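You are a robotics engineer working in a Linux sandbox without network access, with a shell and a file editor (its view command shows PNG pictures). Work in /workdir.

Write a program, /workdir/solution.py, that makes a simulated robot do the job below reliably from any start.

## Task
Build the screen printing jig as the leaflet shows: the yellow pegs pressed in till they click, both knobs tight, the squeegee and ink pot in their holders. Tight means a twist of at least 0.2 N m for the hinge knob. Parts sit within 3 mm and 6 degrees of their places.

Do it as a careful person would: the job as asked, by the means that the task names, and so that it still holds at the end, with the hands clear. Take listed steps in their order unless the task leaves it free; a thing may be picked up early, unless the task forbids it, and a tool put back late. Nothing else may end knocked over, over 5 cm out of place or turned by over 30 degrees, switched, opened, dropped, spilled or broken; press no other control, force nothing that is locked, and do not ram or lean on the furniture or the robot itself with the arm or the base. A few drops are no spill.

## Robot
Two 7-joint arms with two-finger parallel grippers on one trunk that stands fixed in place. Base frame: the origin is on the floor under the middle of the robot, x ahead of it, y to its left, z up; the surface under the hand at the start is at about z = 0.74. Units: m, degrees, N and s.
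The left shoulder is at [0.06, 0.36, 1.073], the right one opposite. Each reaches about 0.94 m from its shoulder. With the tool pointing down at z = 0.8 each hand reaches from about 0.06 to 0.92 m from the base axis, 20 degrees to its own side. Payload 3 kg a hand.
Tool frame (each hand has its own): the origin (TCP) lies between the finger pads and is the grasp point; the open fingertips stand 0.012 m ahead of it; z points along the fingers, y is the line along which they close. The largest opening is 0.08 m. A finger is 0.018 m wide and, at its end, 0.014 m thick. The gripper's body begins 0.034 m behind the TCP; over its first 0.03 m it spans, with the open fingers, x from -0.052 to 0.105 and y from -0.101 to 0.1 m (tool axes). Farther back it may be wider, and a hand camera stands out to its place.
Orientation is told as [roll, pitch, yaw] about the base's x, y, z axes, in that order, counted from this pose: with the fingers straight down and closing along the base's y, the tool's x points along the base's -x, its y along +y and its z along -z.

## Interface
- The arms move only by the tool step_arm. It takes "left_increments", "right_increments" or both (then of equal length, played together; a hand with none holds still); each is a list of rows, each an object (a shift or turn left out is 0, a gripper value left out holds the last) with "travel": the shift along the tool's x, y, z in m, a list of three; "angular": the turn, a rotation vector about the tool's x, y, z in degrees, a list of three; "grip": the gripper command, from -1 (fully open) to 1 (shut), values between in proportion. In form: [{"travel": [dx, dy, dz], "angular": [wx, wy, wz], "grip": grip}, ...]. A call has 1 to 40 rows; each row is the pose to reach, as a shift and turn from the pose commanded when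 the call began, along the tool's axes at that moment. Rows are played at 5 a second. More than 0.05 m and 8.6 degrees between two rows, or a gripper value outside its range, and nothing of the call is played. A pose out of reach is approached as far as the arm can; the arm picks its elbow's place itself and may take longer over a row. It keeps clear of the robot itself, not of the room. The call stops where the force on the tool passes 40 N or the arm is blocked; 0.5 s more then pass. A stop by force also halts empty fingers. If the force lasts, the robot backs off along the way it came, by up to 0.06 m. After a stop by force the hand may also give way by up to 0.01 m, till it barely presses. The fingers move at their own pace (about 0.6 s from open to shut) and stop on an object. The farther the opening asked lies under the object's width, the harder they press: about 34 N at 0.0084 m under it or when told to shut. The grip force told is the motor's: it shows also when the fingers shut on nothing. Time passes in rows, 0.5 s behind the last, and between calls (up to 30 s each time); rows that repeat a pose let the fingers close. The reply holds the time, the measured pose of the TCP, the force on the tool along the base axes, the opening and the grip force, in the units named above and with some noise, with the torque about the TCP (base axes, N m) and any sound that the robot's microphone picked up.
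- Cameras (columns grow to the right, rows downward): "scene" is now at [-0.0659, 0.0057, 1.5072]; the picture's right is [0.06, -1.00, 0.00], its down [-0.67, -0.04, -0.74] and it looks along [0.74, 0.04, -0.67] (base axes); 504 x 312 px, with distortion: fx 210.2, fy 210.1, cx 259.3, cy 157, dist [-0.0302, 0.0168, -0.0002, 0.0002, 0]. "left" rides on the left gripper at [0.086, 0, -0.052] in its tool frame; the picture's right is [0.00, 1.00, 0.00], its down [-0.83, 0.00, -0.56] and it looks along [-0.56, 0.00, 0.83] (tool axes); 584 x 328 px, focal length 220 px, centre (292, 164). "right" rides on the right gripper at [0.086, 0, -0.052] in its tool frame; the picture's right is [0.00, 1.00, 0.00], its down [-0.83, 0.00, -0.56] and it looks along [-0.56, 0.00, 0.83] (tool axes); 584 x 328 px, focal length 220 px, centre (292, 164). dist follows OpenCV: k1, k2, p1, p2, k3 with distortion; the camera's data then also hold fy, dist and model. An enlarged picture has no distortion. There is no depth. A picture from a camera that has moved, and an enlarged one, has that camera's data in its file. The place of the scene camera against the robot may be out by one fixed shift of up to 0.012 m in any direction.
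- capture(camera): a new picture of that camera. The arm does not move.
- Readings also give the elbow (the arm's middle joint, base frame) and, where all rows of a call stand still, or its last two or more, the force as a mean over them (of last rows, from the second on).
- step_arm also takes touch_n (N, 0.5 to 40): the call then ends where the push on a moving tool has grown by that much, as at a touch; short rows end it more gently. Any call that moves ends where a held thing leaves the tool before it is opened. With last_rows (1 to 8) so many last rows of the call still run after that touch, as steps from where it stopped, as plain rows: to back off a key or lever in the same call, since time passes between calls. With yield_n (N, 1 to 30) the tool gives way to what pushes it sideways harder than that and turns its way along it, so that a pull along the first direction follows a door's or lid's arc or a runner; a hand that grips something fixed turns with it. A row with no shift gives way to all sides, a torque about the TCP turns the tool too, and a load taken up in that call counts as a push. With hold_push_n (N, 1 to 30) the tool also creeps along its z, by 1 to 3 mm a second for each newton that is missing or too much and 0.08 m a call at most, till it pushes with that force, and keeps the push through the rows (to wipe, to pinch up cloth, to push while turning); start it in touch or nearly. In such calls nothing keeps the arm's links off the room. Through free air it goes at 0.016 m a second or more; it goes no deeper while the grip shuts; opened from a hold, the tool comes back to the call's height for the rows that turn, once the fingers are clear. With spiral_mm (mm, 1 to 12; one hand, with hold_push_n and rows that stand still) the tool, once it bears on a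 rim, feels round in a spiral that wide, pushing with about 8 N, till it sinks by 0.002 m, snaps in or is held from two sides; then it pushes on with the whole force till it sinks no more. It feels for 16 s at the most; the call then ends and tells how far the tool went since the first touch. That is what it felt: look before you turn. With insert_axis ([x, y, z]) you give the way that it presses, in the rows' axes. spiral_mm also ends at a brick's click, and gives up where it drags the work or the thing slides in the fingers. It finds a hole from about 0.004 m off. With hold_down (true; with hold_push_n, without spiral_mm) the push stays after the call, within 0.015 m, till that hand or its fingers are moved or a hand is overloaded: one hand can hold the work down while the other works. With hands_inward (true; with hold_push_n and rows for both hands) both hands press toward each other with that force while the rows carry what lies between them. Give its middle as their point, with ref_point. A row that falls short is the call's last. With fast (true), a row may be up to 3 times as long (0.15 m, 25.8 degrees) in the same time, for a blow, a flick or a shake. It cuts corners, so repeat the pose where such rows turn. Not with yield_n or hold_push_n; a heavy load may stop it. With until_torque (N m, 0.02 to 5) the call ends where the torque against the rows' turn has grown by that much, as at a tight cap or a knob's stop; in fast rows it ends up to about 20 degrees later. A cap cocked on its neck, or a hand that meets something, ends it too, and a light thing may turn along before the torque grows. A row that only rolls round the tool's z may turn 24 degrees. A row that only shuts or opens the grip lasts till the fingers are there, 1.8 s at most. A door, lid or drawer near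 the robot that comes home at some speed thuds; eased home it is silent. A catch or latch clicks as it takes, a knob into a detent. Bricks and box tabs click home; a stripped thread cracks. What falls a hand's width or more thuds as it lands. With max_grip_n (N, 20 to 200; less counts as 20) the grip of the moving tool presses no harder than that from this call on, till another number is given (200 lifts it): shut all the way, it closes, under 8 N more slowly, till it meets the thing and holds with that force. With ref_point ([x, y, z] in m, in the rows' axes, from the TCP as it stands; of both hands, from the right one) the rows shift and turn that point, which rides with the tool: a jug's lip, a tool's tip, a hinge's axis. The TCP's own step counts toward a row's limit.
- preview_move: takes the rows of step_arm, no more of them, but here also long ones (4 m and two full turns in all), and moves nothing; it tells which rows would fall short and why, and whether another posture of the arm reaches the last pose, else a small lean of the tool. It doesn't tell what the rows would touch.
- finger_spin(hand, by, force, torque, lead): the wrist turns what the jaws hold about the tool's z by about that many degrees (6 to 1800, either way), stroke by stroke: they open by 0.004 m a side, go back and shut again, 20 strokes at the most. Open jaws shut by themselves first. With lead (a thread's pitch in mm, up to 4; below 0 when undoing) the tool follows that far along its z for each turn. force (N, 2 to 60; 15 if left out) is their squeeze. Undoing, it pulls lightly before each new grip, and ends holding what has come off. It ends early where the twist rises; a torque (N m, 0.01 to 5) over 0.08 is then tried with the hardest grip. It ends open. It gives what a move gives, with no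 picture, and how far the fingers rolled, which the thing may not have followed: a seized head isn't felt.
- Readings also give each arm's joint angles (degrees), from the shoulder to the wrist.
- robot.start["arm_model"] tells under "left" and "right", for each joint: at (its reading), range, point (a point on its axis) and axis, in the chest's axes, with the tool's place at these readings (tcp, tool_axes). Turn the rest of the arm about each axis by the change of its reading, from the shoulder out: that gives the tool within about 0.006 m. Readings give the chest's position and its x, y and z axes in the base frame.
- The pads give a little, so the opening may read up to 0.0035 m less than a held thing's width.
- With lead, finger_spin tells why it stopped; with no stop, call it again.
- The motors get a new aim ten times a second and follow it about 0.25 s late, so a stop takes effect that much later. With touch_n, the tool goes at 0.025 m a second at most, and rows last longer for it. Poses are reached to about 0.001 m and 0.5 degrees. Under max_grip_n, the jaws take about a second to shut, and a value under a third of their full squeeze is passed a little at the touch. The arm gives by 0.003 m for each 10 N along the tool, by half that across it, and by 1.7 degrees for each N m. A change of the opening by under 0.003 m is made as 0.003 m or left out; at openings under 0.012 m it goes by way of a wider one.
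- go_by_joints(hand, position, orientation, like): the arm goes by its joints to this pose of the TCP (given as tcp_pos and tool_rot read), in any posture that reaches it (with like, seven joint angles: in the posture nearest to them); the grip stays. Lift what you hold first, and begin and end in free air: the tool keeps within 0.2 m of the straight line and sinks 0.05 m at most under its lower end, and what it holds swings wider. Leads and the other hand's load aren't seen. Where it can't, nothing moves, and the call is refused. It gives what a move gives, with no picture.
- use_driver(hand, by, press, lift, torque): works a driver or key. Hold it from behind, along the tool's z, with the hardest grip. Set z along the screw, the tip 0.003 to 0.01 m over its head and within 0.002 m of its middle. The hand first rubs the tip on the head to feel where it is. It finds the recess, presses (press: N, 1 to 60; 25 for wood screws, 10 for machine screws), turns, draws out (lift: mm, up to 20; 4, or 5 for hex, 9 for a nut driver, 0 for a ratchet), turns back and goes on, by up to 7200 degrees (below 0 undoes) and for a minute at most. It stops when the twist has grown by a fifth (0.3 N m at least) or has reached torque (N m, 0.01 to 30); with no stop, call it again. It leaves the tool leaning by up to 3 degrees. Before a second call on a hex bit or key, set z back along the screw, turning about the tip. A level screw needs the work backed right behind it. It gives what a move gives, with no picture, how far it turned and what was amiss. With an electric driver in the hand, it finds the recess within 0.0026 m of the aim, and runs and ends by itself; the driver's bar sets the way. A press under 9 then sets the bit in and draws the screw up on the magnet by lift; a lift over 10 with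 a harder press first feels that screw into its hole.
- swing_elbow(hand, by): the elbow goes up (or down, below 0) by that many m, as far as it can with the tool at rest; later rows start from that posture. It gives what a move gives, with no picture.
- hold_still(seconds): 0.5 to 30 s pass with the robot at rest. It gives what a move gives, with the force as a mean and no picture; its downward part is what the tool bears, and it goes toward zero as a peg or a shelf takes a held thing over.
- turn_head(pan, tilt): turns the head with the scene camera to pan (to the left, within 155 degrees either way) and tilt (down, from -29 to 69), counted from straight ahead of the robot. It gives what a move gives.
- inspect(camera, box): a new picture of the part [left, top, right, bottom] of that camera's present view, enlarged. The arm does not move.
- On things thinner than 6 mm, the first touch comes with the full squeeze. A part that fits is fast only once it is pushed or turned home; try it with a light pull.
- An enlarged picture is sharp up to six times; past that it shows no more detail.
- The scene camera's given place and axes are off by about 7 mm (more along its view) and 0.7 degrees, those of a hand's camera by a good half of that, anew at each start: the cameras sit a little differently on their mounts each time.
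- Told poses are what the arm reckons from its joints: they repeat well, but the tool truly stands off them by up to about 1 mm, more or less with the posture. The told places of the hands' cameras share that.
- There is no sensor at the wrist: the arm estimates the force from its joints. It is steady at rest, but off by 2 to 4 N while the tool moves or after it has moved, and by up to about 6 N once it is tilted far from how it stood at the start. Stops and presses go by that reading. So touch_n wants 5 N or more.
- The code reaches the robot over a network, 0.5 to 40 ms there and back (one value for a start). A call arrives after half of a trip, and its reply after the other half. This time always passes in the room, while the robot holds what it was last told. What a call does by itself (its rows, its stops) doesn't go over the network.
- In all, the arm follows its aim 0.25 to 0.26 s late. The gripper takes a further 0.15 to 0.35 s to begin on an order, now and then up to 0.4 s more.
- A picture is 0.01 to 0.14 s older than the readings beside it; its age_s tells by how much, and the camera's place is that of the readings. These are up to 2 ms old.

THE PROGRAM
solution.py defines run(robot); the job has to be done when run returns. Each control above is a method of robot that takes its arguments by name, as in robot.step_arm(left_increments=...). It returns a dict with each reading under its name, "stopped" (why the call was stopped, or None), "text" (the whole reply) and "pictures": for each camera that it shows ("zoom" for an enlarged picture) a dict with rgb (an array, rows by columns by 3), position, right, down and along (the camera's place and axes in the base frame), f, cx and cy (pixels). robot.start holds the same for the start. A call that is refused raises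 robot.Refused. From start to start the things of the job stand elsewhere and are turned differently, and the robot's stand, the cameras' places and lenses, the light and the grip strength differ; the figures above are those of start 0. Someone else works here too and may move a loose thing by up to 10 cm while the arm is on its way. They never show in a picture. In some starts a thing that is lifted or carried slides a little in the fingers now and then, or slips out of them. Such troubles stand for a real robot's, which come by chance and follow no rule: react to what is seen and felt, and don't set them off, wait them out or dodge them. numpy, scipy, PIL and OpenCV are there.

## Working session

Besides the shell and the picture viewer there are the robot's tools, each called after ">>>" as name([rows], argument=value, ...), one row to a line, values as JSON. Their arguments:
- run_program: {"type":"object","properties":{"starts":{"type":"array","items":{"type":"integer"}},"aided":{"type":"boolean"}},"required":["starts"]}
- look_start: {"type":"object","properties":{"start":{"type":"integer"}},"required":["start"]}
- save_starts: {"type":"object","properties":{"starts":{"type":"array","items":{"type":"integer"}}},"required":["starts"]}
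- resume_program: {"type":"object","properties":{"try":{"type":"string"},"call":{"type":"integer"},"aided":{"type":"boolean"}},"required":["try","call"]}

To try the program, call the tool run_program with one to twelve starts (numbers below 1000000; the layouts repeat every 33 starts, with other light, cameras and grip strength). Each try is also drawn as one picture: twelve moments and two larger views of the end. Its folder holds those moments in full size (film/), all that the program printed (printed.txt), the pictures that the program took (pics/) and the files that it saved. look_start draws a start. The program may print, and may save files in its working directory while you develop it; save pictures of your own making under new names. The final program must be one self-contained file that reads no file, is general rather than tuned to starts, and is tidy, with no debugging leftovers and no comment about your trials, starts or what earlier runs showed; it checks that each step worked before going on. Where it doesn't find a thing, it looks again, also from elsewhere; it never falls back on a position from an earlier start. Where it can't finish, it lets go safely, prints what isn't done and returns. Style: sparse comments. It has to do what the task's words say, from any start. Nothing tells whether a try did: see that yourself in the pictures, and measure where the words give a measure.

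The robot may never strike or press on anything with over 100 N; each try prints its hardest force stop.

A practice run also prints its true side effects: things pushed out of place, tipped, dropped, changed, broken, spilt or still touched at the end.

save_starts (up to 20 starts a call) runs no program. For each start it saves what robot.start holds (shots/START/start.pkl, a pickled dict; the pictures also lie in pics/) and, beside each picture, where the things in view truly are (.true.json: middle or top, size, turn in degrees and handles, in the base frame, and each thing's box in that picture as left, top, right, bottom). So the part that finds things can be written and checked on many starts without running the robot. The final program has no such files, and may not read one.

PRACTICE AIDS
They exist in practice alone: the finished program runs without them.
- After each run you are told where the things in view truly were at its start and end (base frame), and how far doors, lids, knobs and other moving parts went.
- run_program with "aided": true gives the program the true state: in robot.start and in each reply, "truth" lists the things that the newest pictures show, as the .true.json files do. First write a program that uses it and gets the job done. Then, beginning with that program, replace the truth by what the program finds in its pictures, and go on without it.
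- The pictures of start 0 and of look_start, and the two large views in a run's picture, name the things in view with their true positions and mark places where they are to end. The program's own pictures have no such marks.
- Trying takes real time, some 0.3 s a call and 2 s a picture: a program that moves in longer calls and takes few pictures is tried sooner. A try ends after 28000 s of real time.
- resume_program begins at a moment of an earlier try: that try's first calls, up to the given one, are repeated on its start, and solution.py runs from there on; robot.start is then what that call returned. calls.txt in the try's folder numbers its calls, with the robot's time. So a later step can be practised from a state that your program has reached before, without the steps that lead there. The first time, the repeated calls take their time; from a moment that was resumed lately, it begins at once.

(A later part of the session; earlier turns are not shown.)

```bash
cd /workdir && cat src/10_geometry.py src/15_parts.py src/17_hand.py
```

```text
"""Builds the screen printing jig with two arms and their hand cameras."""

from contextlib import suppress
from functools import cached_property, lru_cache
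from itertools import islice

import cv2
import numpy as np
from scipy.spatial.transform import Rotation

MM = 0.001
X, Y, Z = np.eye(3)


class Setback(Exception):
    """A step did not work out."""


# ---------------------------------------------------------------- geometry

def norm(v):
    return np.linalg.norm(v, axis=-1)


def unit(v):
    v = np.asarray(v, float)
    return v / np.maximum(norm(v), 1e-12)[..., None]


def from_rotvec(v):
    return Rotation.from_rotvec(v, degrees=True).as_matrix()


def rotvec(R):
    return Rotation.from_matrix(R).as_rotvec(degrees=True)


def turn(axis, degrees):
    return from_rotvec(np.multiply.outer(degrees, unit(axis)))


def angle(a, b):
    return np.degrees(np.arccos(np.clip((unit(a) * unit(b)).sum(-1), -1, 1)))


def heading(v):
    return np.degrees(np.arctan2(v[..., 1], v[..., 0]))


def wrap(degrees, period=360):
    return (degrees + period / 2) % period - period / 2


def align(a, b):
    """The least rotation that takes direction a to direction b."""
    axis = np.cross(a, b)
    if norm(axis) < 1e-9:
        axis = np.cross(a, X if abs(unit(a)[0]) < 0.9 else Y)
    return turn(axis, angle(a, b))


def circle(radius, count=12):
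    return turn(Z, np.arange(count) * 360 / count) @ X * radius


def grid(xs, ys, zs):
    return np.stack(np.meshgrid(xs, ys, zs, indexing="ij"), -1).reshape(-1, 3).astype(float)


def lattice(low, high, pitch):
    """Points from one corner of a box to the other, at most the pitch apart."""
    return grid(*[np.linspace(a, b, int(np.ceil((b - a) / pitch - 1e-6)) + 1) for a, b in zip(low, high)])


def ramp(x, zero, one):
    return np.clip((x - zero) / (one - zero), 0, 1)


class Pose:
    """A rigid placement, or an array of them."""

    def __init__(self, p=(0, 0, 0), R=np.eye(3)):
        self.p, self.R = np.asarray(p, float), np.asarray(R, float)

    def __matmul__(self, other):
        if isinstance(other, Pose):
            return Pose(self.p + (self.R @ other.p[..., None])[..., 0], self.R @ other.R)
        return np.asarray(other, float) @ self.R.swapaxes(-1, -2) + (self.p[:, None] if self.p.ndim > 1 else self.p)

    def __getitem__(self, index):
        return Pose(self.p[index], self.R[index])

    def __len__(self):
        return len(self.p)

    def inv(self):
        back = self.R.swapaxes(-1, -2)
        return Pose(-(back @ self.p[..., None])[..., 0], back)

    def moved(self, shift):
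        return Pose(self.p + shift, self.R)

    def raised(self, height):
        return self.moved(height * Z)

    def turned(self, R, about):
        return Pose(about + (R @ (self.p - about)[..., None])[..., 0], R @ self.R)


def flat(x, y, z, yaw=0.0):
    return Pose((x, y, z), turn(Z, yaw))


def stack(poses):
    return Pose([pose.p for pose in poses], [pose.R for pose in poses])


def spins(degrees):
    return Pose(np.zeros((len(degrees), 3)), turn(Z, degrees))


class Shape:
    """Boxes and rods (given in mm), with the edges and the coloured spots that a camera can see of them."""

    def __init__(self, pitch=3.0):
        self.pitch = pitch
        self.boxes, self.rods = [], []
        self.edges = np.zeros((0, 12))  # centre of the rounding, tangent, outward, radius, side, weight
        self.spots, self.colours = np.zeros((0, 6)), np.zeros(0, int)

    def _edge(self, centre, tangent, outward, radius, side, weight):
        n = len(centre)
        columns = [centre * MM] + [np.broadcast_to(v, (n, 3)) for v in (tangent, outward)]
        columns += [np.full((n, 1), v) for v in (radius * MM, side, weight)]
        if weight:
            self.edges = np.vstack([self.edges, np.hstack(columns)])

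    def _stations(self, low, high):
        n = int(np.clip(round((high - low) / self.pitch), 2, 24))
        return low + (high - low) * (np.arange(n) + 0.7) / (n + 0.4)

    def paint(self, colour, points, normals=Z):
        if colour is not None:
            points = np.asarray(points, float) * MM
            self.spots = np.vstack([self.spots, np.hstack([points, np.broadcast_to(normals, points.shape)])])
            self.colours = np.r_[self.colours, [colour] * len(points)]
        return self

    def box(self, xs, ys, zs, colour=None, bevel=0.5, weight=1.0):
        span = np.sort([xs, ys, zs], axis=1).astype(float)
        self.boxes.append((span.T * MM, bevel * MM))
        for k in range(3):
            i, j = (k + 1) % 3, (k + 2) % 3
            along = self._stations(span[k, 0] + bevel, span[k, 1] - bevel)
            for a in (0, 1):
                for b in (0, 1):
                    outward = np.zeros(3)
                    outward[[i, j]] = 2 * a - 1, 2 * b - 1
                    centre = np.zeros((len(along), 3))
                    centre[:, k], centre[:, i], centre[:, j] = along, span[i, a], span[j, b]
                    self._edge(centre - bevel * outward, np.eye(3)[k], unit(outward), bevel, 0, weight)
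                inner = [low + (high - low) * np.array([0.25, 0.75] if high - low < 40 else [0.07, 0.36, 0.64, 0.93])
                         for low, high in span]
                inner[k] = span[k, a]
                self.paint(colour, grid(*inner), np.eye(3)[k] * (2 * a - 1))
        return self

    def rim(self, centre, radius, weight=1.0, axis=Z, facing=0, bevel=0.0):
        radial = circle(1, int(np.clip(2 * np.pi * radius / self.pitch, 16, 36))) @ align(Z, axis).T
        centres = np.array(centre) + (radius - bevel) * radial - bevel * facing * axis
        self._edge(centres, np.cross(axis, radial), unit(radial + facing * axis), bevel, 0, weight)
        return self

    def rod(self, start, end, radius, colour=None, bevel=0.5, weight=1.0, ends=(-1, 1)):
        start, end = np.array(start, float), np.array(end, float)
        axis, length = unit(end - start), norm(end - start)
        self.rods.append((start * MM, axis, length * MM, radius * MM, bevel * MM))
        centres = start + np.outer(self._stations(bevel, length - bevel), axis)
        radial = circle(1, 8) @ align(Z, axis).T
        for side in (-1, 1):
            self._edge(centres, axis, np.zeros(3), radius, side, weight)
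            self.paint(colour, (start + end) / 2 + side * 0.22 * length * axis + radius * radial, radial)
        for facing in ends:
            centre = end if facing > 0 else start
            self.rim(centre, radius, weight, axis, facing, bevel).paint(colour, centre + 0.6 * radius * radial, facing * axis)
        return self

    def hides(self, points, eye, grow=None):
        """Which of the points lie in or behind a solid, seen from the eye."""
        ray = eye - points
        ray[np.abs(ray) < 1e-9] = 1e-9
        hidden = np.zeros(len(points), bool)
        for span, bevel in self.boxes:
            inset = 0.15 * MM + 0.4 * bevel if grow is None else -grow
            a, b = (span[0] + inset - points) / ray, (span[1] - inset - points) / ray
            enter, leave = np.minimum(a, b).max(1), np.maximum(a, b).min(1)
            hidden |= (leave > np.maximum(enter, 0)) & (enter < 1)
        for start, axis, length, radius, bevel in self.rods:
            inset = 0.15 * MM + 0.4 * bevel if grow is None else -grow
            offset = points - start
            h, dh = offset @ axis, ray @ axis + 1e-12
            o, d = offset - np.outer(h, axis), ray - np.outer(dh, axis)
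            dd, od = (d * d).sum(1) + 1e-15, (o * d).sum(1)
            gap = od ** 2 - dd * ((o * o).sum(1) - (radius - inset) ** 2)
            root = np.sqrt(np.maximum(gap, 0))
            a, b = (inset - h) / dh, (length - inset - h) / dh
            enter = np.maximum((-od - root) / dd, np.minimum(a, b))
            leave = np.minimum((-od + root) / dd, np.maximum(a, b))
            hidden |= (gap > 0) & (leave > np.maximum(enter, 0)) & (enter < 1)
        return hidden

    def holds(self, points, grow):
        inside = np.zeros(points.shape[:-1], bool)
        for span, _ in self.boxes:
            inside |= ((points > span[0] - grow) & (points < span[1] + grow)).all(-1)
        for start, axis, length, radius, _ in self.rods:
            h = (points - start) @ axis
            inside |= (h > -grow) & (h < length + grow) & (norm(points - start - h[..., None] * axis) < radius + grow)
        return inside

    def outline(self, eye, most=None):
        """The edge points that the eye sees, their tangents and their weights."""
        edges = self.edges if most is None else self.edges[::-(-len(self.edges) // most)]
        centre, tangent, outward = edges[:, 0:3], edges[:, 3:6], edges[:, 6:9]
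        radius, side, weight = edges[:, 9:].T
        normal = unit(np.cross(tangent, centre - eye))
        lean = (normal * outward).sum(1)
        normal *= np.where(side != 0, side, np.sign(lean))[:, None]
        crease = (side == 0) & (np.abs(lean) < 0.7) & (radius > 0)
        normal[crease] = outward[crease]
        points = centre + radius[:, None] * normal
        weight = weight * np.where(crease, np.where(radius > 1.5 * MM, 0, 0.4), 1) * ~self.hides(points, eye)
        return points[weight > 0], tangent[weight > 0], weight[weight > 0]

    def patches(self, eye, up):
        """The lit coloured spots that the eye sees, and their colours."""
        points, normals = self.spots[:, :3], self.spots[:, 3:]
        seen = ((unit(eye - points) * normals).sum(1) > 0.3) & (normals @ up > -0.3)
        seen &= (normals @ up > 0.6) | ~np.isin(self.colours, MIRRORING)
        seen[seen] = ~self.hides(points[seen] + 0.3 * MM * normals[seen], eye)
        return points[seen], self.colours[seen]

    def hulls(self):
        """The corner points of each solid."""
        for span, _ in self.boxes:
            yield grid(*span.T)
        for start, axis, length, radius, _ in self.rods:
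            ring = start + circle(radius) @ align(Z, axis).T
            yield np.vstack([ring, ring + length * axis])

    def skin(self, pitch):
        """Points on the surface."""
        points = []
        for span, _ in self.boxes:
            points += [lattice(np.where(axis, face, span[0]), np.where(axis, face, span[1]), pitch)
                       for axis in np.eye(3) for face in span]
        for start, axis, length, radius, _ in self.rods:
            ring = circle(radius, int(2 * np.pi * radius / pitch) + 4) @ align(Z, axis).T
            points += [start + ring + h * axis for h in np.linspace(0, length, int(length / pitch) + 2)]
            points += [start + share * ring + h * axis for h in (0, length) for share in (0.2, 0.6)]
        points = np.unique(np.vstack(points).round(5), axis=0)
        return points[~self.holds(points, -0.1 * MM)]


# ---------------------------------------------------------------- the things of the job (mm)

YELLOW, RED, ORANGE, BRASS, STEEL, BLACK, DARK, WHITE, BLUE, GREEN, PURPLE, TEAL, WOOD = range(13)
MIRRORING = (BRASS, STEEL)
UPRIGHT, ON_SIDE, OVERTURNED = turn(X, np.array([0, 90, 180]))
BASE_HEIGHT = 15 * MM
TRAY_HEIGHT = 8.3 * MM


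class Kind:
    """A shape with its symmetry about z (0: round), the ways it can lie, the rolls about x that look alike,
    and its pinches: closing axis, middle along that axis, width and cost."""

    def __init__(self, name, shape, period=360, lies=(UPRIGHT,), twins=(), pinches=()):
        self.name, self.shape, self.period, self.lies, self.twins, self.pinches = name, shape, period, lies, twins, pinches
        self.corners = np.vstack(list(shape.hulls()))
        self.middle = (self.corners.min(0) + self.corners.max(0)) / 2
        self.radius = norm(self.corners - self.middle).max()
        self.tolerance = max(self.radius / 14, MM)
        self.colours = set(shape.colours[:1]) | set(shape.colours) - {BLACK, DARK, STEEL}
        self.likenesses = spins(np.arange(0, 360, period or 22.5))

    @cached_property
    def core(self):
        inside = grid(*np.linspace(self.corners.min(0), self.corners.max(0), 15)[1:-1].T)
        return inside[self.shape.holds(inside, 0)]

    @cached_property
    def skin(self):
        return self.shape.skin(max(self.radius / 14, 3 * MM))


class Thing:
    def __init__(self, kind, pose, score=1.0, evidence=0.0):
        self.kind, self.pose, self.score, self.evidence = kind, pose, score, evidence

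    @property
    def middle(self):
        return self.pose @ self.kind.middle

    @property
    def corners(self):
        return self.pose @ self.kind.corners


class Seat:
    """Where a part belongs on the base, and from how far above that it has to come straight down."""

    def __init__(self, x, y, z, entry, yaw=0):
        self.pose, self.entry = flat(x * MM, y * MM, z * MM, yaw), entry * MM
        self.drop = min(0.4 * self.entry, 6 * MM)  # from this high it may be let go


def add_slot(shape, x, y, colour):
    for side in (-1, 1):
        shape.box(x + side * np.array([3.75, 10.75]), (y - 41.7, y + 41.7), (0, 22), colour, weight=0.7)
        shape.box((x - 3.75, x + 3.75), y + side * np.array([36, 41.7]), (0, 22), weight=0.3)
    return shape


def base_shape():
    shape = Shape(5).box((-120, 120), (-115, 115), (-12, 0), weight=0.8).paint(TEAL, grid((-110, -35, 40, 110), (-60, 60, 105), 0))
    add_slot(shape, 105, 0, BLACK).paint(BLACK, circle(18.4, 8) + (-80, -91, 8))
    shape.rod((-80, -91, 0), (-80, -91, 8), 19.8, bevel=1, weight=0.6)
    for x, y in ((17, 36.5), (-63, 36.5), (-88.5, 0), (-108, 0)):
        shape.rim((x, y, 0), 3.45)
    for x in (15, -60):
        shape.rod((x, 0, 0), (x, 0, 7.5), 3.9, weight=0)
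    for y in (-85, 85):
        shape.rod((53, y, 0), (53, y, 35), 3, weight=0.3, ends=()).rod((97, y, 0), (97, y, 48), 3, weight=0.3, ends=())
    return shape


def stud_shape(radius, length, colour):
    return Shape(2).rod((0, 0, 0), (0, 0, 9), 3.5, colour, 1, ends=(-1,)).rod((0, 0, 9), (0, 0, 9 + length), radius, colour, 0.7)


def bar_shape(height, colour):
    shape = Shape()
    if colour == STEEL:
        shape.box((-33, 33), (-11, 11), (0, 11), weight=0.5).paint(STEEL, grid((-28, -12, 12, 28), (-6, 6), 0), -Z)
        shape.box((-33, -6.5), (-11, 11), (11, height), STEEL).box((6.5, 33), (-11, 11), (11, height), STEEL)
        for z, normal in ((0, -Z), (height, Z)):
            shape.paint(DARK, grid((-23, -21, 21, 23), (-1, 1), z), normal)
    else:
        shape.box((-33, 33), (-11, 11), (0, height), colour)
    for centre in grid((-22, 22), 0, (0, height)):
        shape.rim(centre, 3.5)
    return shape


def knob_shape():
    shape = Shape(2.5).rod((0, 0, 0), (0, 0, 7), 8, BLACK, ends=(-1,), weight=0.6).rod((0, 0, 7), (0, 0, 19), 14.2, BLACK, 1)
    return shape.rim((0, 0, 19), 3.3).rim((0, 0, 0), 3.3)


def platen_shape():
    return Shape(4).box((-57, 57), (-28, 28), (0, 10), weight=0.5).box((-57, 57), (-28, 28), (10, 14), WHITE)


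def screen_shape():
    shape = Shape(6).box((-176, -29), (-51, 51), (1, 2), weight=0).paint(PURPLE, grid((-160, -130, -75, -45), (-34, 34), 2))
    for xs in ((-190, -176), (-29, -15)):
        shape.box(xs, (-65, 65), (0, 16))
    for side in (-1, 1):
        shape.box((-176, -29), (51 * side, 65 * side), (0, 16)).box((-15, 7), (60 * side, 72 * side), (2, 13), weight=0.6)
    return shape.rod((0, -95, 7), (0, 95, 7), 4).paint(STEEL, grid(0, (-40, -20, 20, 40), 11))


def squeegee_shape():
    return Shape(3.5).box((-35, 35), (-3, 3), (0, 20), GREEN).box((-36, 36), (-9, 9), (20, 55), WOOD, 3)


def pot_shape():
    shape = Shape().rod((0, 0, 0), (0, 0, 32), 16, bevel=1, ends=(-1,)).rod((0, 0, 32), (0, 0, 44), 16.5, WHITE, 1)
    return shape.paint(BLUE, circle(16) + 4 * Z, circle(1)).paint(BLUE, circle(9, 8), -Z)


def tray_shape(rests, rack):
    shape = Shape(5).box((-164.7, 164.7), (-144.7, 144.7), (-8.3, 0)).paint(WOOD, grid((-150, -60, 60, 150), (-130, 0, 130), 0))
    for x, y, _ in grid((-140, -91), rests, 0):
        shape.box((x - 2.5, x + 2.5), (y - 11, y + 11), (0, 8))
    if rack:
        add_slot(shape.box((-33, -7), (-58, 128), (0, 12)), 70, 60, None)
        for y in (-40, 10, 60, 110):
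            shape.rim((-20, y, 12), 4)
    return shape


def leaflet_room():
    shape = Shape(99)
    for k in range(9):
        shape.box((17 * k, 200), (-340, 340), (0, 30 * k + 30))
    return shape


def bar_pinches(height):
    return (Y, 0, 22, 0), (X, 0, 66, 0.7), (Z, height / 2, height, 0.5)


def stud_pinches(radius, length):
    return (Y, 0, 2 * radius, 0), (Y, 0, 7, 0.2), (Z, (9 + length) / 2, 9 + length, 0.5)


ANY_WAY = UPRIGHT, ON_SIDE, OVERTURNED
BASE = Kind("base", base_shape())
PEG = Kind("peg", stud_shape(7, 15, YELLOW), 0, ANY_WAY, (180,), stud_pinches(7, 15))
BUMPER = Kind("bumper", stud_shape(8, 17, RED), 0, ANY_WAY, (180,), stud_pinches(8, 17))
PLATEN = Kind("platen", platen_shape(), 180, pinches=[(Y, 0, 56, 0)])
SHIM = Kind("shim", bar_shape(8, ORANGE), 180, ANY_WAY[:2], pinches=bar_pinches(8))
BLOCK = Kind("block", bar_shape(22, STEEL), 180, ANY_WAY, (90, 180, 270), bar_pinches(22))
SCREEN = Kind("screen", screen_shape(), pinches=[(Y, 58, 14, 0), (Y, -58, 14, 0), (X, -22, 14, 0.3), (X, -183, 14, 0.5)])
KEEPER = Kind("keeper", bar_shape(6, BRASS), 180, ANY_WAY[:2], pinches=bar_pinches(6))
KNOB = Kind("knob", knob_shape(), 0, ANY_WAY, (180,), [(Y, 0, 28, 0), (Y, 0, 16, 0.5), (Z, 9.5, 19, 0.5)])
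POT = Kind("ink pot", pot_shape(), 0, ANY_WAY, (180,), [(Y, 0, 32.4, 0), (Z, 22, 44, 0.5)])
SQUEEGEE = Kind("squeegee", squeegee_shape(), 180, ANY_WAY, pinches=[(Y, 0, 18, 0), (X, 0, 72, 0.7)])
PARTS = SCREEN, PLATEN, POT, SHIM, KEEPER, PEG, BUMPER, KNOB, SQUEEGEE, BLOCK

TRAYS = {"left": Kind("tray", tray_shape((8, 114), False)), "right": Kind("tray", tray_shape((-56, 50), True))}
STOCK = {"left": [SCREEN, POT, SHIM, KEEPER, KNOB, BLOCK],
         "right": [PLATEN, SHIM, KEEPER, PEG, PEG, PEG, BUMPER, KNOB, SQUEEGEE, BLOCK]}
BIN_RIM = Kind("rim", Shape(8).box((-150, 150), (0, 4), (-1, 0)))
BIN = Kind("bin", Shape(99).box((-200, 320), (-2, 70), (-60, 1)).box((-200, 320), (70, 330), (-60, 60)))
BEHIND_TRAYS = Kind("leaflet", leaflet_room())

STEPS = {
    PEG: [Seat(17, 36.5, -9, 9), Seat(-63, 36.5, -9, 9), Seat(-88.5, 0, -9, 9)],
    BUMPER: [Seat(-108, 0, -9, 9)],
    PLATEN: [Seat(-22.5, 0, 0, 8)],
    SHIM: [Seat(75, y, 0, 48) for y in (-85, 85)],
    BLOCK: [Seat(75, y, 8, 40) for y in (-85, 85)],
    SCREEN: [Seat(75, 0, 16, 11)],
    KEEPER: [Seat(75, y, 30, 18) for y in (-85, 85)],
    KNOB: [Seat(97, y, 42, 6) for y in (-85, 85)],
    POT: [Seat(-80, -91, 0, 8)],
    SQUEEGEE: [Seat(105, 0, 2, 20, 90)],
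}
KNOB_TRAVEL = 6 * MM
PINS = np.array([(15, 0, 0), (-60, 0, 0)]) * MM


# ---------------------------------------------------------------- the hand (tool frame, mm)

WIDE_OPEN = 0.08
FINGER_LENGTH = 12 * MM
PAD_MIDDLE, PAD_HALF = 3.3 * MM, 8.5 * MM


@lru_cache(maxsize=64)
def fingers(width, gap=0.0):
    """The room that the fingers sweep between a width and a gap more on each side."""
    shape = Shape(99)
    for side in (-1, 1):
        for inner, outer, zs in ((0, 14.5, (-5.5, 12)), (2, 20, (-14, -5.5)), (2, 26, (-35, -14))):
            shape.box((-9, 9), side * (width / MM / 2 + np.array([inner, outer + gap / MM])), zs, weight=0)
    return Kind("fingers", shape)


def body_shape():
    shape = Shape(99).box((-20, 20), (-101, 101), (-48, -34.5)).box((-30, 30), (-101, 101), (-100, -48))
    shape.box((-52, -30), (-16, 16), (-82, -45)).box((30, 74), (-25, 25), (-90, -58))
    for xs, z in (((74, 97), -49), ((97, 106), -54), ((106, 115), -64)):
        shape.box(xs, (-25, 25), (-90, z))
    return shape


BODY = Kind("hand", body_shape())
BODY_POINTS = BODY.shape.skin(10 * MM)
BODY_POINTS = np.vstack([BODY_POINTS[BODY_POINTS[:, 2] > -0.085], *(circle(0.05) - z * Z for z in (0.12, 0.16, 0.2, 0.24))])


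@lru_cache(maxsize=64)
def finger_points(width, gap):
    """Points on the fingers, those of the tips first."""
    points = fingers(width, gap).shape.skin(4.6 * MM)
    points = points[points[:, 2] > -0.024]
    return points[np.argsort(-points[:, 2])]
```

```bash
cd /workdir && cat src/20_vision.py
```

```text
# ---------------------------------------------------------------- pictures

def camera_pose(picture):
    axes = np.c_[picture["right"], picture["down"], picture["along"]]
    return Pose(picture["position"], Rotation.from_matrix(axes).as_matrix())


def stitch(tiles):
    """One picture, with its focal length and centre, from a grid of parts that were each exposed on their own."""
    first = tiles[0][0]
    f, centre = first["f"], np.array([first["cx"], first["cy"]])
    h, w = first["rgb"].shape[:2]
    whole = np.zeros((h * len(tiles), w * len(tiles), 3), np.float32)
    for j, row in enumerate(tiles):
        for i, tile in enumerate(row):
            k = tile["f"] / f
            shift = [tile["cx"], tile["cy"]] + k * ([i * w, j * h] - centre)
            part = cv2.warpAffine(np.float32(tile["rgb"]), np.c_[k * np.eye(2), shift], (w, h),
                                  flags=cv2.WARP_INVERSE_MAP | cv2.INTER_LINEAR, borderMode=cv2.BORDER_REPLICATE)
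            rows, columns = slice(j * h, j * h + h), slice(i * w, i * w + w)
            seams = [(whole[rows, i * w - 1], part[:, 0])] * (i > 0) + [(whole[j * h - 1, columns], part[0])] * (j > 0)
            gain = np.median(np.vstack([(a + 1) / (b + 1) for a, b in seams]), axis=0) if seams else 1
            whole[rows, columns] = part * gain
    return whole, f, centre


def sample(image, pixels):
    """Values of an image at pixels (rows by columns by 2), 0 outside it."""
    pixels = np.clip(pixels, -9, 9999).astype(np.float32)
    return cv2.remap(image, pixels[..., 0], pixels[..., 1], cv2.INTER_LINEAR)


class View:
    """A picture of a hand camera."""

    def __init__(self, tiles, arm):
        rgb, self.f, self.centre = stitch(tiles)
        self.rgb = np.uint8(np.clip(rgb * (125 / np.median(rgb[::4, ::4].mean(2))) ** 0.5, 0, 255))
        self.size = np.array(rgb.shape[1::-1])
        self.arm, self.told = arm, camera_pose(tiles[0][0])
        self.fingers = Thing(fingers(round(arm.width, 4)), arm.pose)
        self.lab = cv2.GaussianBlur(cv2.cvtColor(self.rgb / np.float32(255), cv2.COLOR_RGB2Lab), (0, 0), 0.8)
        self.cache = {}

    @property
    def pose(self):
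        return self.told @ self.arm.lens_error

    def project(self, points):
        seen = (points - self.pose.p) @ self.pose.R
        return self.centre + self.f * seen[..., :2] / np.maximum(seen[..., 2:], 0.005)

    def ground(self, pixels, z):
        """The points at height z that the pixels show."""
        rays = np.c_[(pixels - self.centre) / self.f, np.ones(len(pixels))] @ self.pose.R.T
        return self.pose.p + rays * (z - self.pose.p[2]) / np.minimum(rays[:, 2:], -0.01)

    def scale(self, point):
        """Pixels to the metre at a point."""
        return self.f / max((point - self.pose.p) @ self.pose.R[:, 2], 0.03)

    def shows(self, points, others=()):
        pixels = self.project(points)
        seen = ((pixels > 3) & (pixels < self.size - 4)).all(1)
        for other in (self.fingers, *others):
            back = other.pose.inv()
            seen[seen] = ~other.kind.shape.hides(back @ points[seen], back @ self.pose.p, 0.8 * MM * (other is self.fingers))
        return seen

    def directions(self, blur):
        """Edge direction (as a doubled angle) and strength, spread over about `blur` pixels, and the map's stride."""
        level = int(np.clip(round(np.log2(max(blur, 1))), 0, 5))
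        if level not in self.cache:
            stride = 2 ** max(level - 1, 0)
            if level == 0:
                gx, gy = (cv2.Sobel(self.lab, -1, *order, scale=1 / 8) for order in ((1, 0), (0, 1)))
                xx, yy, xy = (gx * gx).sum(2), (gy * gy).sum(2), (gx * gy).sum(2)
                field = np.dstack([xx - yy, 2 * xy]) / (xx + yy + 3)[..., None]
            else:
                field = cv2.GaussianBlur(self.directions(1)[0], (0, 0), 0.8 * 2 ** level)[::stride, ::stride]
                field = field * np.float32(max(1, 0.45 * 2 ** level))
                field /= np.maximum(norm(field), 1)[..., None]
            self.cache[level] = np.ascontiguousarray(field), stride
        return self.cache[level]

    def colour(self, colour):
        """How well each pixel fits a colour, 0 to 255."""
        if ("colour", colour) not in self.cache:
            if "hsv" not in self.cache:
                rgb = cv2.GaussianBlur(self.rgb, (0, 0), 1) * np.float32(self.arm.balance / 255)
                self.cache["hsv"] = np.float16(cv2.cvtColor(rgb, cv2.COLOR_RGB2HSV))
            hue, saturation, value = np.float32(self.cache["hsv"]).transpose(2, 0, 1)
            middle, spread, saturations, values = COLOURS[colour]
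            fit = ramp(np.abs(wrap(hue - middle)), 1.5 * spread, spread)
            for level, (low, high) in ((saturation, saturations), (value, values)):
                fit *= ramp(level, low - 0.08, low) * ramp(level, high + 0.08, high)
            self.cache["colour", colour] = np.uint8(255 * fit)
        return self.cache["colour", colour]


COLOURS = {  # hue, its spread, range of saturation, range of value
    YELLOW: (50, 6, (0.6, 1), (0.35, 2)),
    RED: (0, 8, (0.6, 1), (0.25, 2)),
    ORANGE: (23, 6, (0.58, 1), (0.4, 2)),
    BRASS: (40, 4, (0.62, 1), (0.18, 2)),
    STEEL: (0, 180, (0, 0.14), (0.3, 2)),
    BLACK: (0, 180, (0, 0.3), (0, 0.3)),
    DARK: (0, 180, (0, 1), (0, 0.33)),
    WHITE: (0, 180, (0, 0.14), (0.72, 2)),
    BLUE: (222, 16, (0.45, 1), (0.15, 2)),
    GREEN: (130, 22, (0.4, 1), (0.12, 2)),
    PURPLE: (268, 16, (0.35, 1), (0.2, 2)),
    TEAL: (184, 12, (0.5, 1), (0.2, 2)),
    WOOD: (33, 6, (0.28, 0.58), (0.3, 2)),
}


class Sighting:
    """The edge points and coloured spots of a thing that one view shows."""

    def __init__(self, view, kind, pose, others=(), most=None, whole=False):
        self.view = view
        eye = pose.inv() @ view.pose.p
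        points, tangents, weights = kind.shape.outline(eye, most)
        spots, colours = kind.shape.patches(eye, pose.R[2])
        seen = np.ones(len(points) + len(spots), bool) if whole else view.shows(pose @ np.vstack([points, spots]), others)
        edge, spot = seen[:len(points)], seen[len(points):]
        self.points, self.tangents, self.weights = points[edge], tangents[edge], weights[edge]
        self.spots, self.colours = spots[spot], colours[spot]
        self.share = self.weights.sum() / max(weights.sum(), 1e-9)

    def trace(self, pose):
        """The edge points' pixels and their unit normals."""
        pixels = self.view.project(pose @ self.points)
        along = unit(self.view.project(pose @ (self.points + 1e-4 * self.tangents)) - pixels)
        return pixels, along[..., ::-1] * (-1, 1)

    def edge_score(self, pixels, normals, blur):
        field, stride = self.view.directions(blur)
        found = sample(field, pixels / stride)
        x, y = normals[..., 0], normals[..., 1]
        return (found[..., 0] * (x * x - y * y) + found[..., 1] * 2 * x * y) @ self.weights / self.weights.sum()

    def colour_score(self, pixels):
        shares = [sample(self.view.colour(colour), pixels[:, self.colours == colour]).mean(1) / 255
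                  for colour in set(self.colours)]
        return np.mean(shares, axis=0) if shares else np.full(len(pixels), 0.5)

    def match(self, pose, reach):
        """The picture's edges within reach (pixels) of the outline: pixels, normals and weights."""
        pixels, normals = self.trace(pose)
        steps = np.arange(-np.ceil(reach) - 2, np.ceil(reach) + 3)
        line = pixels[:, None] + steps[:, None] * normals[:, None]
        along = normals[:, None, ::-1] * (-1.5, 1.5)
        profile = sum(sample(self.view.lab, np.clip(line + k * along, 0, self.view.size - 1)) for k in (-1, 0, 1)) / 3
        slope = norm(profile[:, 2:] - profile[:, :-2])
        before, here, after, steps = slope[:, :-2], slope[:, 1:-1], slope[:, 2:], steps[2:-2]
        merit = np.sqrt(here) * (here >= np.maximum(before, after)) * np.exp(-(steps / reach) ** 2)
        best = np.arange(len(merit)), merit.argmax(1)
        bend = np.minimum(before[best] - 2 * here[best] + after[best], -1e-6)
        offset = steps[best[1]] + np.clip((before[best] - after[best]) / (2 * bend), -0.5, 0.5)
        return pixels + offset[:, None] * normals, normals, self.weights * ramp(here[best], 1.5, 6) * (merit[best] > 0)


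def sightings(views, kind, pose, others, most=None):
    middle = pose @ kind.middle
    near = [other for other in others if norm(other.middle - middle) < other.kind.radius + kind.radius + 0.03]
    seen = [Sighting(view, kind, pose, near, most) for view in views]
    return [s for s in seen if len(s.points) >= 8 and s.share > 0.15]


def jiggle(views, kind, pose, spread, tolerance, others=(), rounds=5):
    """Random search for the pose that suits the views best. The spread is a 6 by 6 matrix (m, degrees)."""
    random = np.random.default_rng(0)
    seen = sightings(views, kind, pose, others, 150)
    if not seen:
        return pose
    middle, mean, root = pose @ kind.middle, np.zeros(6), spread
    inverse = np.linalg.pinv(spread)
    for _ in range(rounds):
        steps = np.vstack([mean, mean + random.standard_normal((200, 6)) @ root])
        poses = pose.turned(from_rotvec(steps[:, 3:]), middle).moved(steps[:, :3])
        score = -0.002 * ((steps @ inverse) ** 2).sum(1)
        for s in seen:
            edges = s.edge_score(*s.trace(poses), tolerance * s.view.scale(middle))
            score += (edges + 0.5 * s.colour_score(s.view.project(poses @ s.spots))) * s.share / len(seen)
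        order = np.argsort(-score)
        elite = steps[order[:16]]
        root = np.linalg.cholesky(np.cov(elite.T) + 0.15 * root.T @ root + 1e-14 * np.eye(6)).T
        mean = elite[:8].mean(0)
    return poses[order[0]]


def spread_of(shift, tilt, spin, axes=np.eye(3)):
    """A spread of shifts (mm) and turns (degrees) along the given axes."""
    spread = np.zeros((6, 6))
    spread[:3, :3] = (axes * np.multiply(shift, MM)).T
    spread[3:, 3:] = (axes * [*np.broadcast_to(tilt, 2), spin]).T
    return spread


def adjust(kind, pose, matches, expected, spread, softness, arms=()):
    """Least squares fit of the pose, and of the given arms' camera errors, to matched edges."""
    middle = pose @ kind.middle
    count = 6 + 6 * len(arms) + 3 * len(matches)
    prior, offset = np.zeros((count, count)), np.zeros(count)
    prior[:6, :6] = np.linalg.inv(spread.T @ spread)
    offset[:6] = np.r_[middle - expected @ kind.middle, rotvec(pose.R @ expected.R.T)]
    for i, arm in enumerate(arms):
        own = slice(6 + 6 * i, 12 + 6 * i)
        prior[own, own] = np.diag(np.repeat([4 * MM, 0.5], 3) ** -2.0)
        offset[own] = np.r_[arm.lens_error.p, rotvec(arm.lens_error.R)]
    blocks = []
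    for i, (sighting, (pixels, normals, weights)) in enumerate(matches):
        view, points = sighting.view, pose @ sighting.points
        seen = view.pose.inv() @ points
        slope = np.c_[normals, -(normals * seen[:, :2]).sum(1) / seen[:, 2]] * view.f / seen[:, 2:]
        world = slope @ view.pose.R.T
        J = np.zeros((len(points), count))
        J[:, :6] = np.c_[world, np.radians(np.cross(points - middle, world))]
        if view.arm in arms:
            J[:, 6 + 6 * arms.index(view.arm):][:, :6] = -np.c_[slope, np.radians(np.cross(seen, slope))]
        # Each view may be out a little, most of all in its distance.
        own = slice(count - 3 * i - 3, count - 3 * i)
        ray = middle - view.pose.p
        J[:, own] = world
        prior[own, own] = np.linalg.inv((0.5 * MM) ** 2 * np.eye(3) + np.outer(ray, ray) * (0.2 * MM / kind.radius) ** 2)
        soft = max(softness * view.scale(middle), 0.6)
        blocks.append((J, ((view.project(points) - pixels) * normals).sum(1), weights / soft ** 2, np.full(len(J), soft)))
    J, error, weights, soft = (np.concatenate(column) for column in zip(*blocks))
    step = np.zeros(count)
    for k in range(8):
        w = weights / (1 + ((error + J @ step) / soft / (1 + 3 * (k == 0))) ** 2)
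        step = -np.linalg.solve(J.T @ (J * w[:, None]) + prior, J.T @ (w * error) + prior @ offset)
    for i, arm in enumerate(arms):
        arm.lens_error = arm.lens_error @ Pose(step[6 + 6 * i:9 + 6 * i], from_rotvec(step[9 + 6 * i:12 + 6 * i]))
    return pose.turned(from_rotvec(step[3:6]), middle).moved(step[:3])


def refine(views, kind, pose, spread, others=(), expected=None, reaches=(2.5, 1.5, 1.0)):
    """The thing whose outline lies on the views' edges, starting from a pose."""
    expected = pose if expected is None else expected
    for reach in np.multiply(reaches, MM):
        matches = [(s, s.match(pose, max(reach * s.view.scale(pose @ kind.middle), 1.5)))
                   for s in sightings(views, kind, pose, others)]
        if matches:
            pose = adjust(kind, pose, matches, expected, spread, 0.3 * reach)
    return rate(views, kind, pose, others)


def spill(view, kind, pose):
    """How much of a vivid kind's colour shows right around its outline."""
    vivid = kind.colours & {YELLOW, RED, ORANGE, GREEN}
    if not vivid:
        return 0.0
    scale = view.scale(pose @ kind.middle) * MM
    corner = view.project(pose @ kind.corners).min(0) - 6 * scale
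    cells = np.ones((int(2 * kind.radius / MM + 14) * 2,) * 2, np.uint8)
    for hull in kind.shape.hulls():
        cv2.fillConvexPoly(cells, cv2.convexHull(np.int32(2 * (view.project(pose @ hull) - corner) / scale)), 0)
    away = cv2.distanceTransform(cells, cv2.DIST_L2, 3) / 2
    ring = np.argwhere((away > 2) & (away < 4))[:, ::-1] * scale / 2 + corner
    return sample(view.colour(min(vivid)), ring[None]).mean() / 255 if len(ring) else 0.0


def rate(views, kind, pose, others=()):
    """A thing at the pose, with how well (score, 0 to 1) and by how many edges (evidence) the views bear it out."""
    scores, shares, evidence = [], [], 0.0
    for s in sightings(views, kind, pose, others):
        slack = max(0.6 * MM * s.view.scale(pose @ kind.middle), 1.0)
        pixels, normals, weights = s.match(pose, 2.5 * slack)
        error = ((pixels - s.trace(pose)[0]) * normals).sum(1) / slack
        shifts = grid(*[np.linspace(-1.2, 1.2, 5)] * 2, 0)[:, :2]
        near = (weights / (1 + (error - shifts @ normals.T) ** 4)).sum(1).max() / s.weights.sum()
        colours = s.colour_score(s.view.project(pose @ s.spots)[None])[0]
        scores.append(near * (0.4 + 0.6 * colours) * (1 - min(3 * spill(s.view, kind, pose), 0.5)))
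        shares.append(s.share)
        evidence += (scores[-1] - 0.35) * s.weights.sum()
    return Thing(kind, pose, np.dot(scores, shares) / max(sum(shares), 0.3), evidence)


def guesses(view, kind, level, allowed):
    """Likely poses of a kind that lies at about the given height, the best first."""
    stride = max(int(kind.tolerance * view.scale(view.ground(view.size[None] / 2, level)[0])), 1)
    gate = np.max([view.colour(colour)[::stride, ::stride] for colour in kind.colours], axis=0)
    pixels = np.argwhere(cv2.blur(gate, (5, 5)) > 90)[:, ::-1] * stride
    if kind.radius < 0.05:
        field, coarse = view.directions(1)
        busy = cv2.blur(norm(field[::2, ::2]), (6 * stride, 6 * stride))
        pixels = pixels[busy[pixels[:, 1] // 2, pixels[:, 0] // 2] > 0.05]
    spots = view.ground(pixels, level)
    pixels, spots = pixels[allowed(spots)], spots[allowed(spots)]
    cells = np.floor(spots[:, :2] / max(0.08, 2 * kind.radius)) @ (1000, 1)
    found = []
    for cell in np.unique(cells):
        here = pixels[cells == cell][:8000]
        for lie in kind.lies if len(here) > 5 else ():
            period = kind.period if abs(lie[2, 2]) > 0.5 else 360 if kind.period == 0 or kind is SQUEEGEE else 180
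            yaws = np.arange(0, max(period, 1), 15 if kind.radius < 0.03 else 7.5 if kind.radius < 0.1 else 5)
            height = level - ((kind.corners - kind.middle) @ lie[2]).min()
            centre = view.ground(here.mean(0)[None], height)[0]
            shifts = (here - here.mean(0))[:, None]
            scores, turns = np.zeros((len(yaws), len(here))), turn(Z, yaws) @ lie
            for score, R in zip(scores, turns):
                pose = Pose(centre - R @ kind.middle, R)
                s = Sighting(view, kind, pose, most=120, whole=True)
                if len(s.points):
                    outline, normals = s.trace(pose)
                    colours = s.colour_score(view.project(pose @ s.spots) + shifts)
                    score[:] = s.edge_score(outline + shifts, normals, stride) * (0.3 + 0.7 * colours)
            for _ in range(5):
                j, i = np.unravel_index(scores.argmax(), scores.shape)
                if scores[j, i] > 0.1:
                    middle = view.ground(here[i:i + 1], height)[0]
                    found.append((scores[j, i], Pose(middle - turns[j] @ kind.middle, turns[j])))
                scores[np.ix_(np.abs(wrap(yaws - yaws[j], max(period, 1))) < 50, norm(here - here[i]) < 8 * stride)] = 0
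    return [pose for _, pose in sorted(found, key=lambda f: -f[0])]


def settle(views, first, kind, pose, others):
    """Turns a guess from the first view into a fitted thing."""
    tolerance = kind.tolerance
    ray = unit(pose @ kind.middle - first.pose.p)
    spread = spread_of(tolerance / MM, 8 if kind.radius < 0.08 else 2, 5)
    spread[2, :3] = 7 * MM * ray
    pose = jiggle(views, kind, pose, spread, 1.5 * tolerance, others)
    pose = jiggle(views, kind, pose, spread * 0.4, 0.6 * tolerance, others)
    return refine(views, kind, pose, spread_of(5, 10, 10), others)


def locate(views, kind, pose, spread, others=()):
    """The thing that the views show within a spread of a pose."""
    tolerance = max(np.abs(spread[:3]).max() / 2, 1.5 * MM)
    rough = jiggle(views, kind, pose, spread, tolerance, others)
    rough = jiggle(views, kind, rough, spread * 0.3, tolerance * 0.3, others)
    return refine(views, kind, rough, spread, others)


def find(views, kind, count, level, allowed, others, hints=()):
    """Up to count things of a kind that the views show, apart from the others."""
    def apart(pose, things):
        return all(thing.kind.shape.holds(thing.pose.inv() @ (pose @ kind.core), -MM).mean() < 0.25 for thing in things)

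    def best():
        chosen = []
        for thing in sorted(tried, key=lambda t: -t.evidence):
            low = thing.corners[:, 2].min() - level
            if len(chosen) < count and thing.score > 0.48 and -0.02 < low < 0.03 and apart(thing.pose, others + chosen):
                chosen.append(thing)
        return chosen

    def sure():
        return [thing for thing in best() if thing.score > 0.7]

    tried = [refine(views, kind, hint, spread_of(5, 10, 10), others) for hint in hints]
    parts = [thing for thing in others if thing.kind in PARTS]
    for view in views:
        budget = 5 + 2 * count
        for guess in guesses(view, kind, level, allowed) if len(sure()) < count else ():
            if budget and (len(sure()) < count or budget > 3) and apart(guess, parts + sure()):
                budget -= 1
                tried.append(settle(views, view, kind, guess, others))
    for thing in best():
        for roll in kind.twins:
            twin = thing.pose.turned(turn(thing.pose.R[:, 0], roll), thing.middle)
            tried.append(refine(views, kind, twin, spread_of(5, 10, 10), others))
    DEBUG[:] = tried
    return best()


def balance(views):
    """Gains that make the views' greys grey."""
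    pixels = np.float32(np.vstack([view.rgb[::4, ::4].reshape(-1, 3) for view in views]))
    top = pixels.max(1)
    greys = pixels[(pixels.min(1) > 0.7 * top) & (top > 60) & (top < 220)]
    return 1 / np.median(greys / greys.mean(1, keepdims=True), axis=0)


def calibrate(views, pose, doubt):
    """Finds the base, whose height is known within the doubt (mm), and how each hand camera sits on its mount."""
    arms = list({view.arm.side: view.arm for view in views}.values())
    matches = []
    for view in views:
        own = jiggle([view], BASE, pose, spread_of(5, 0.5, 1.5), 4 * MM)
        own = jiggle([view], BASE, own, spread_of(2, 0.5, 0.5), 1.5 * MM)
        own = refine([view], BASE, own, spread_of(5, 1, 2))
        if own.score > 0.4:
            matches += [(s, s.match(own.pose, 2)) for s in sightings([view], BASE, own.pose, ())]
    if any(sum(s.view.arm is arm for s, _ in matches) < 3 for arm in arms):
        raise Setback("the base is not seen well enough")
    level = flat(*pose.p, heading(pose.R[:, 0]))
    for softness in (5, 2, 0.5, 0.3):
        pose = adjust(BASE, pose, matches, level, spread_of((20, 20, doubt), 0.05, 5), softness * MM, arms)
    return pose

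DEBUG=[]
```

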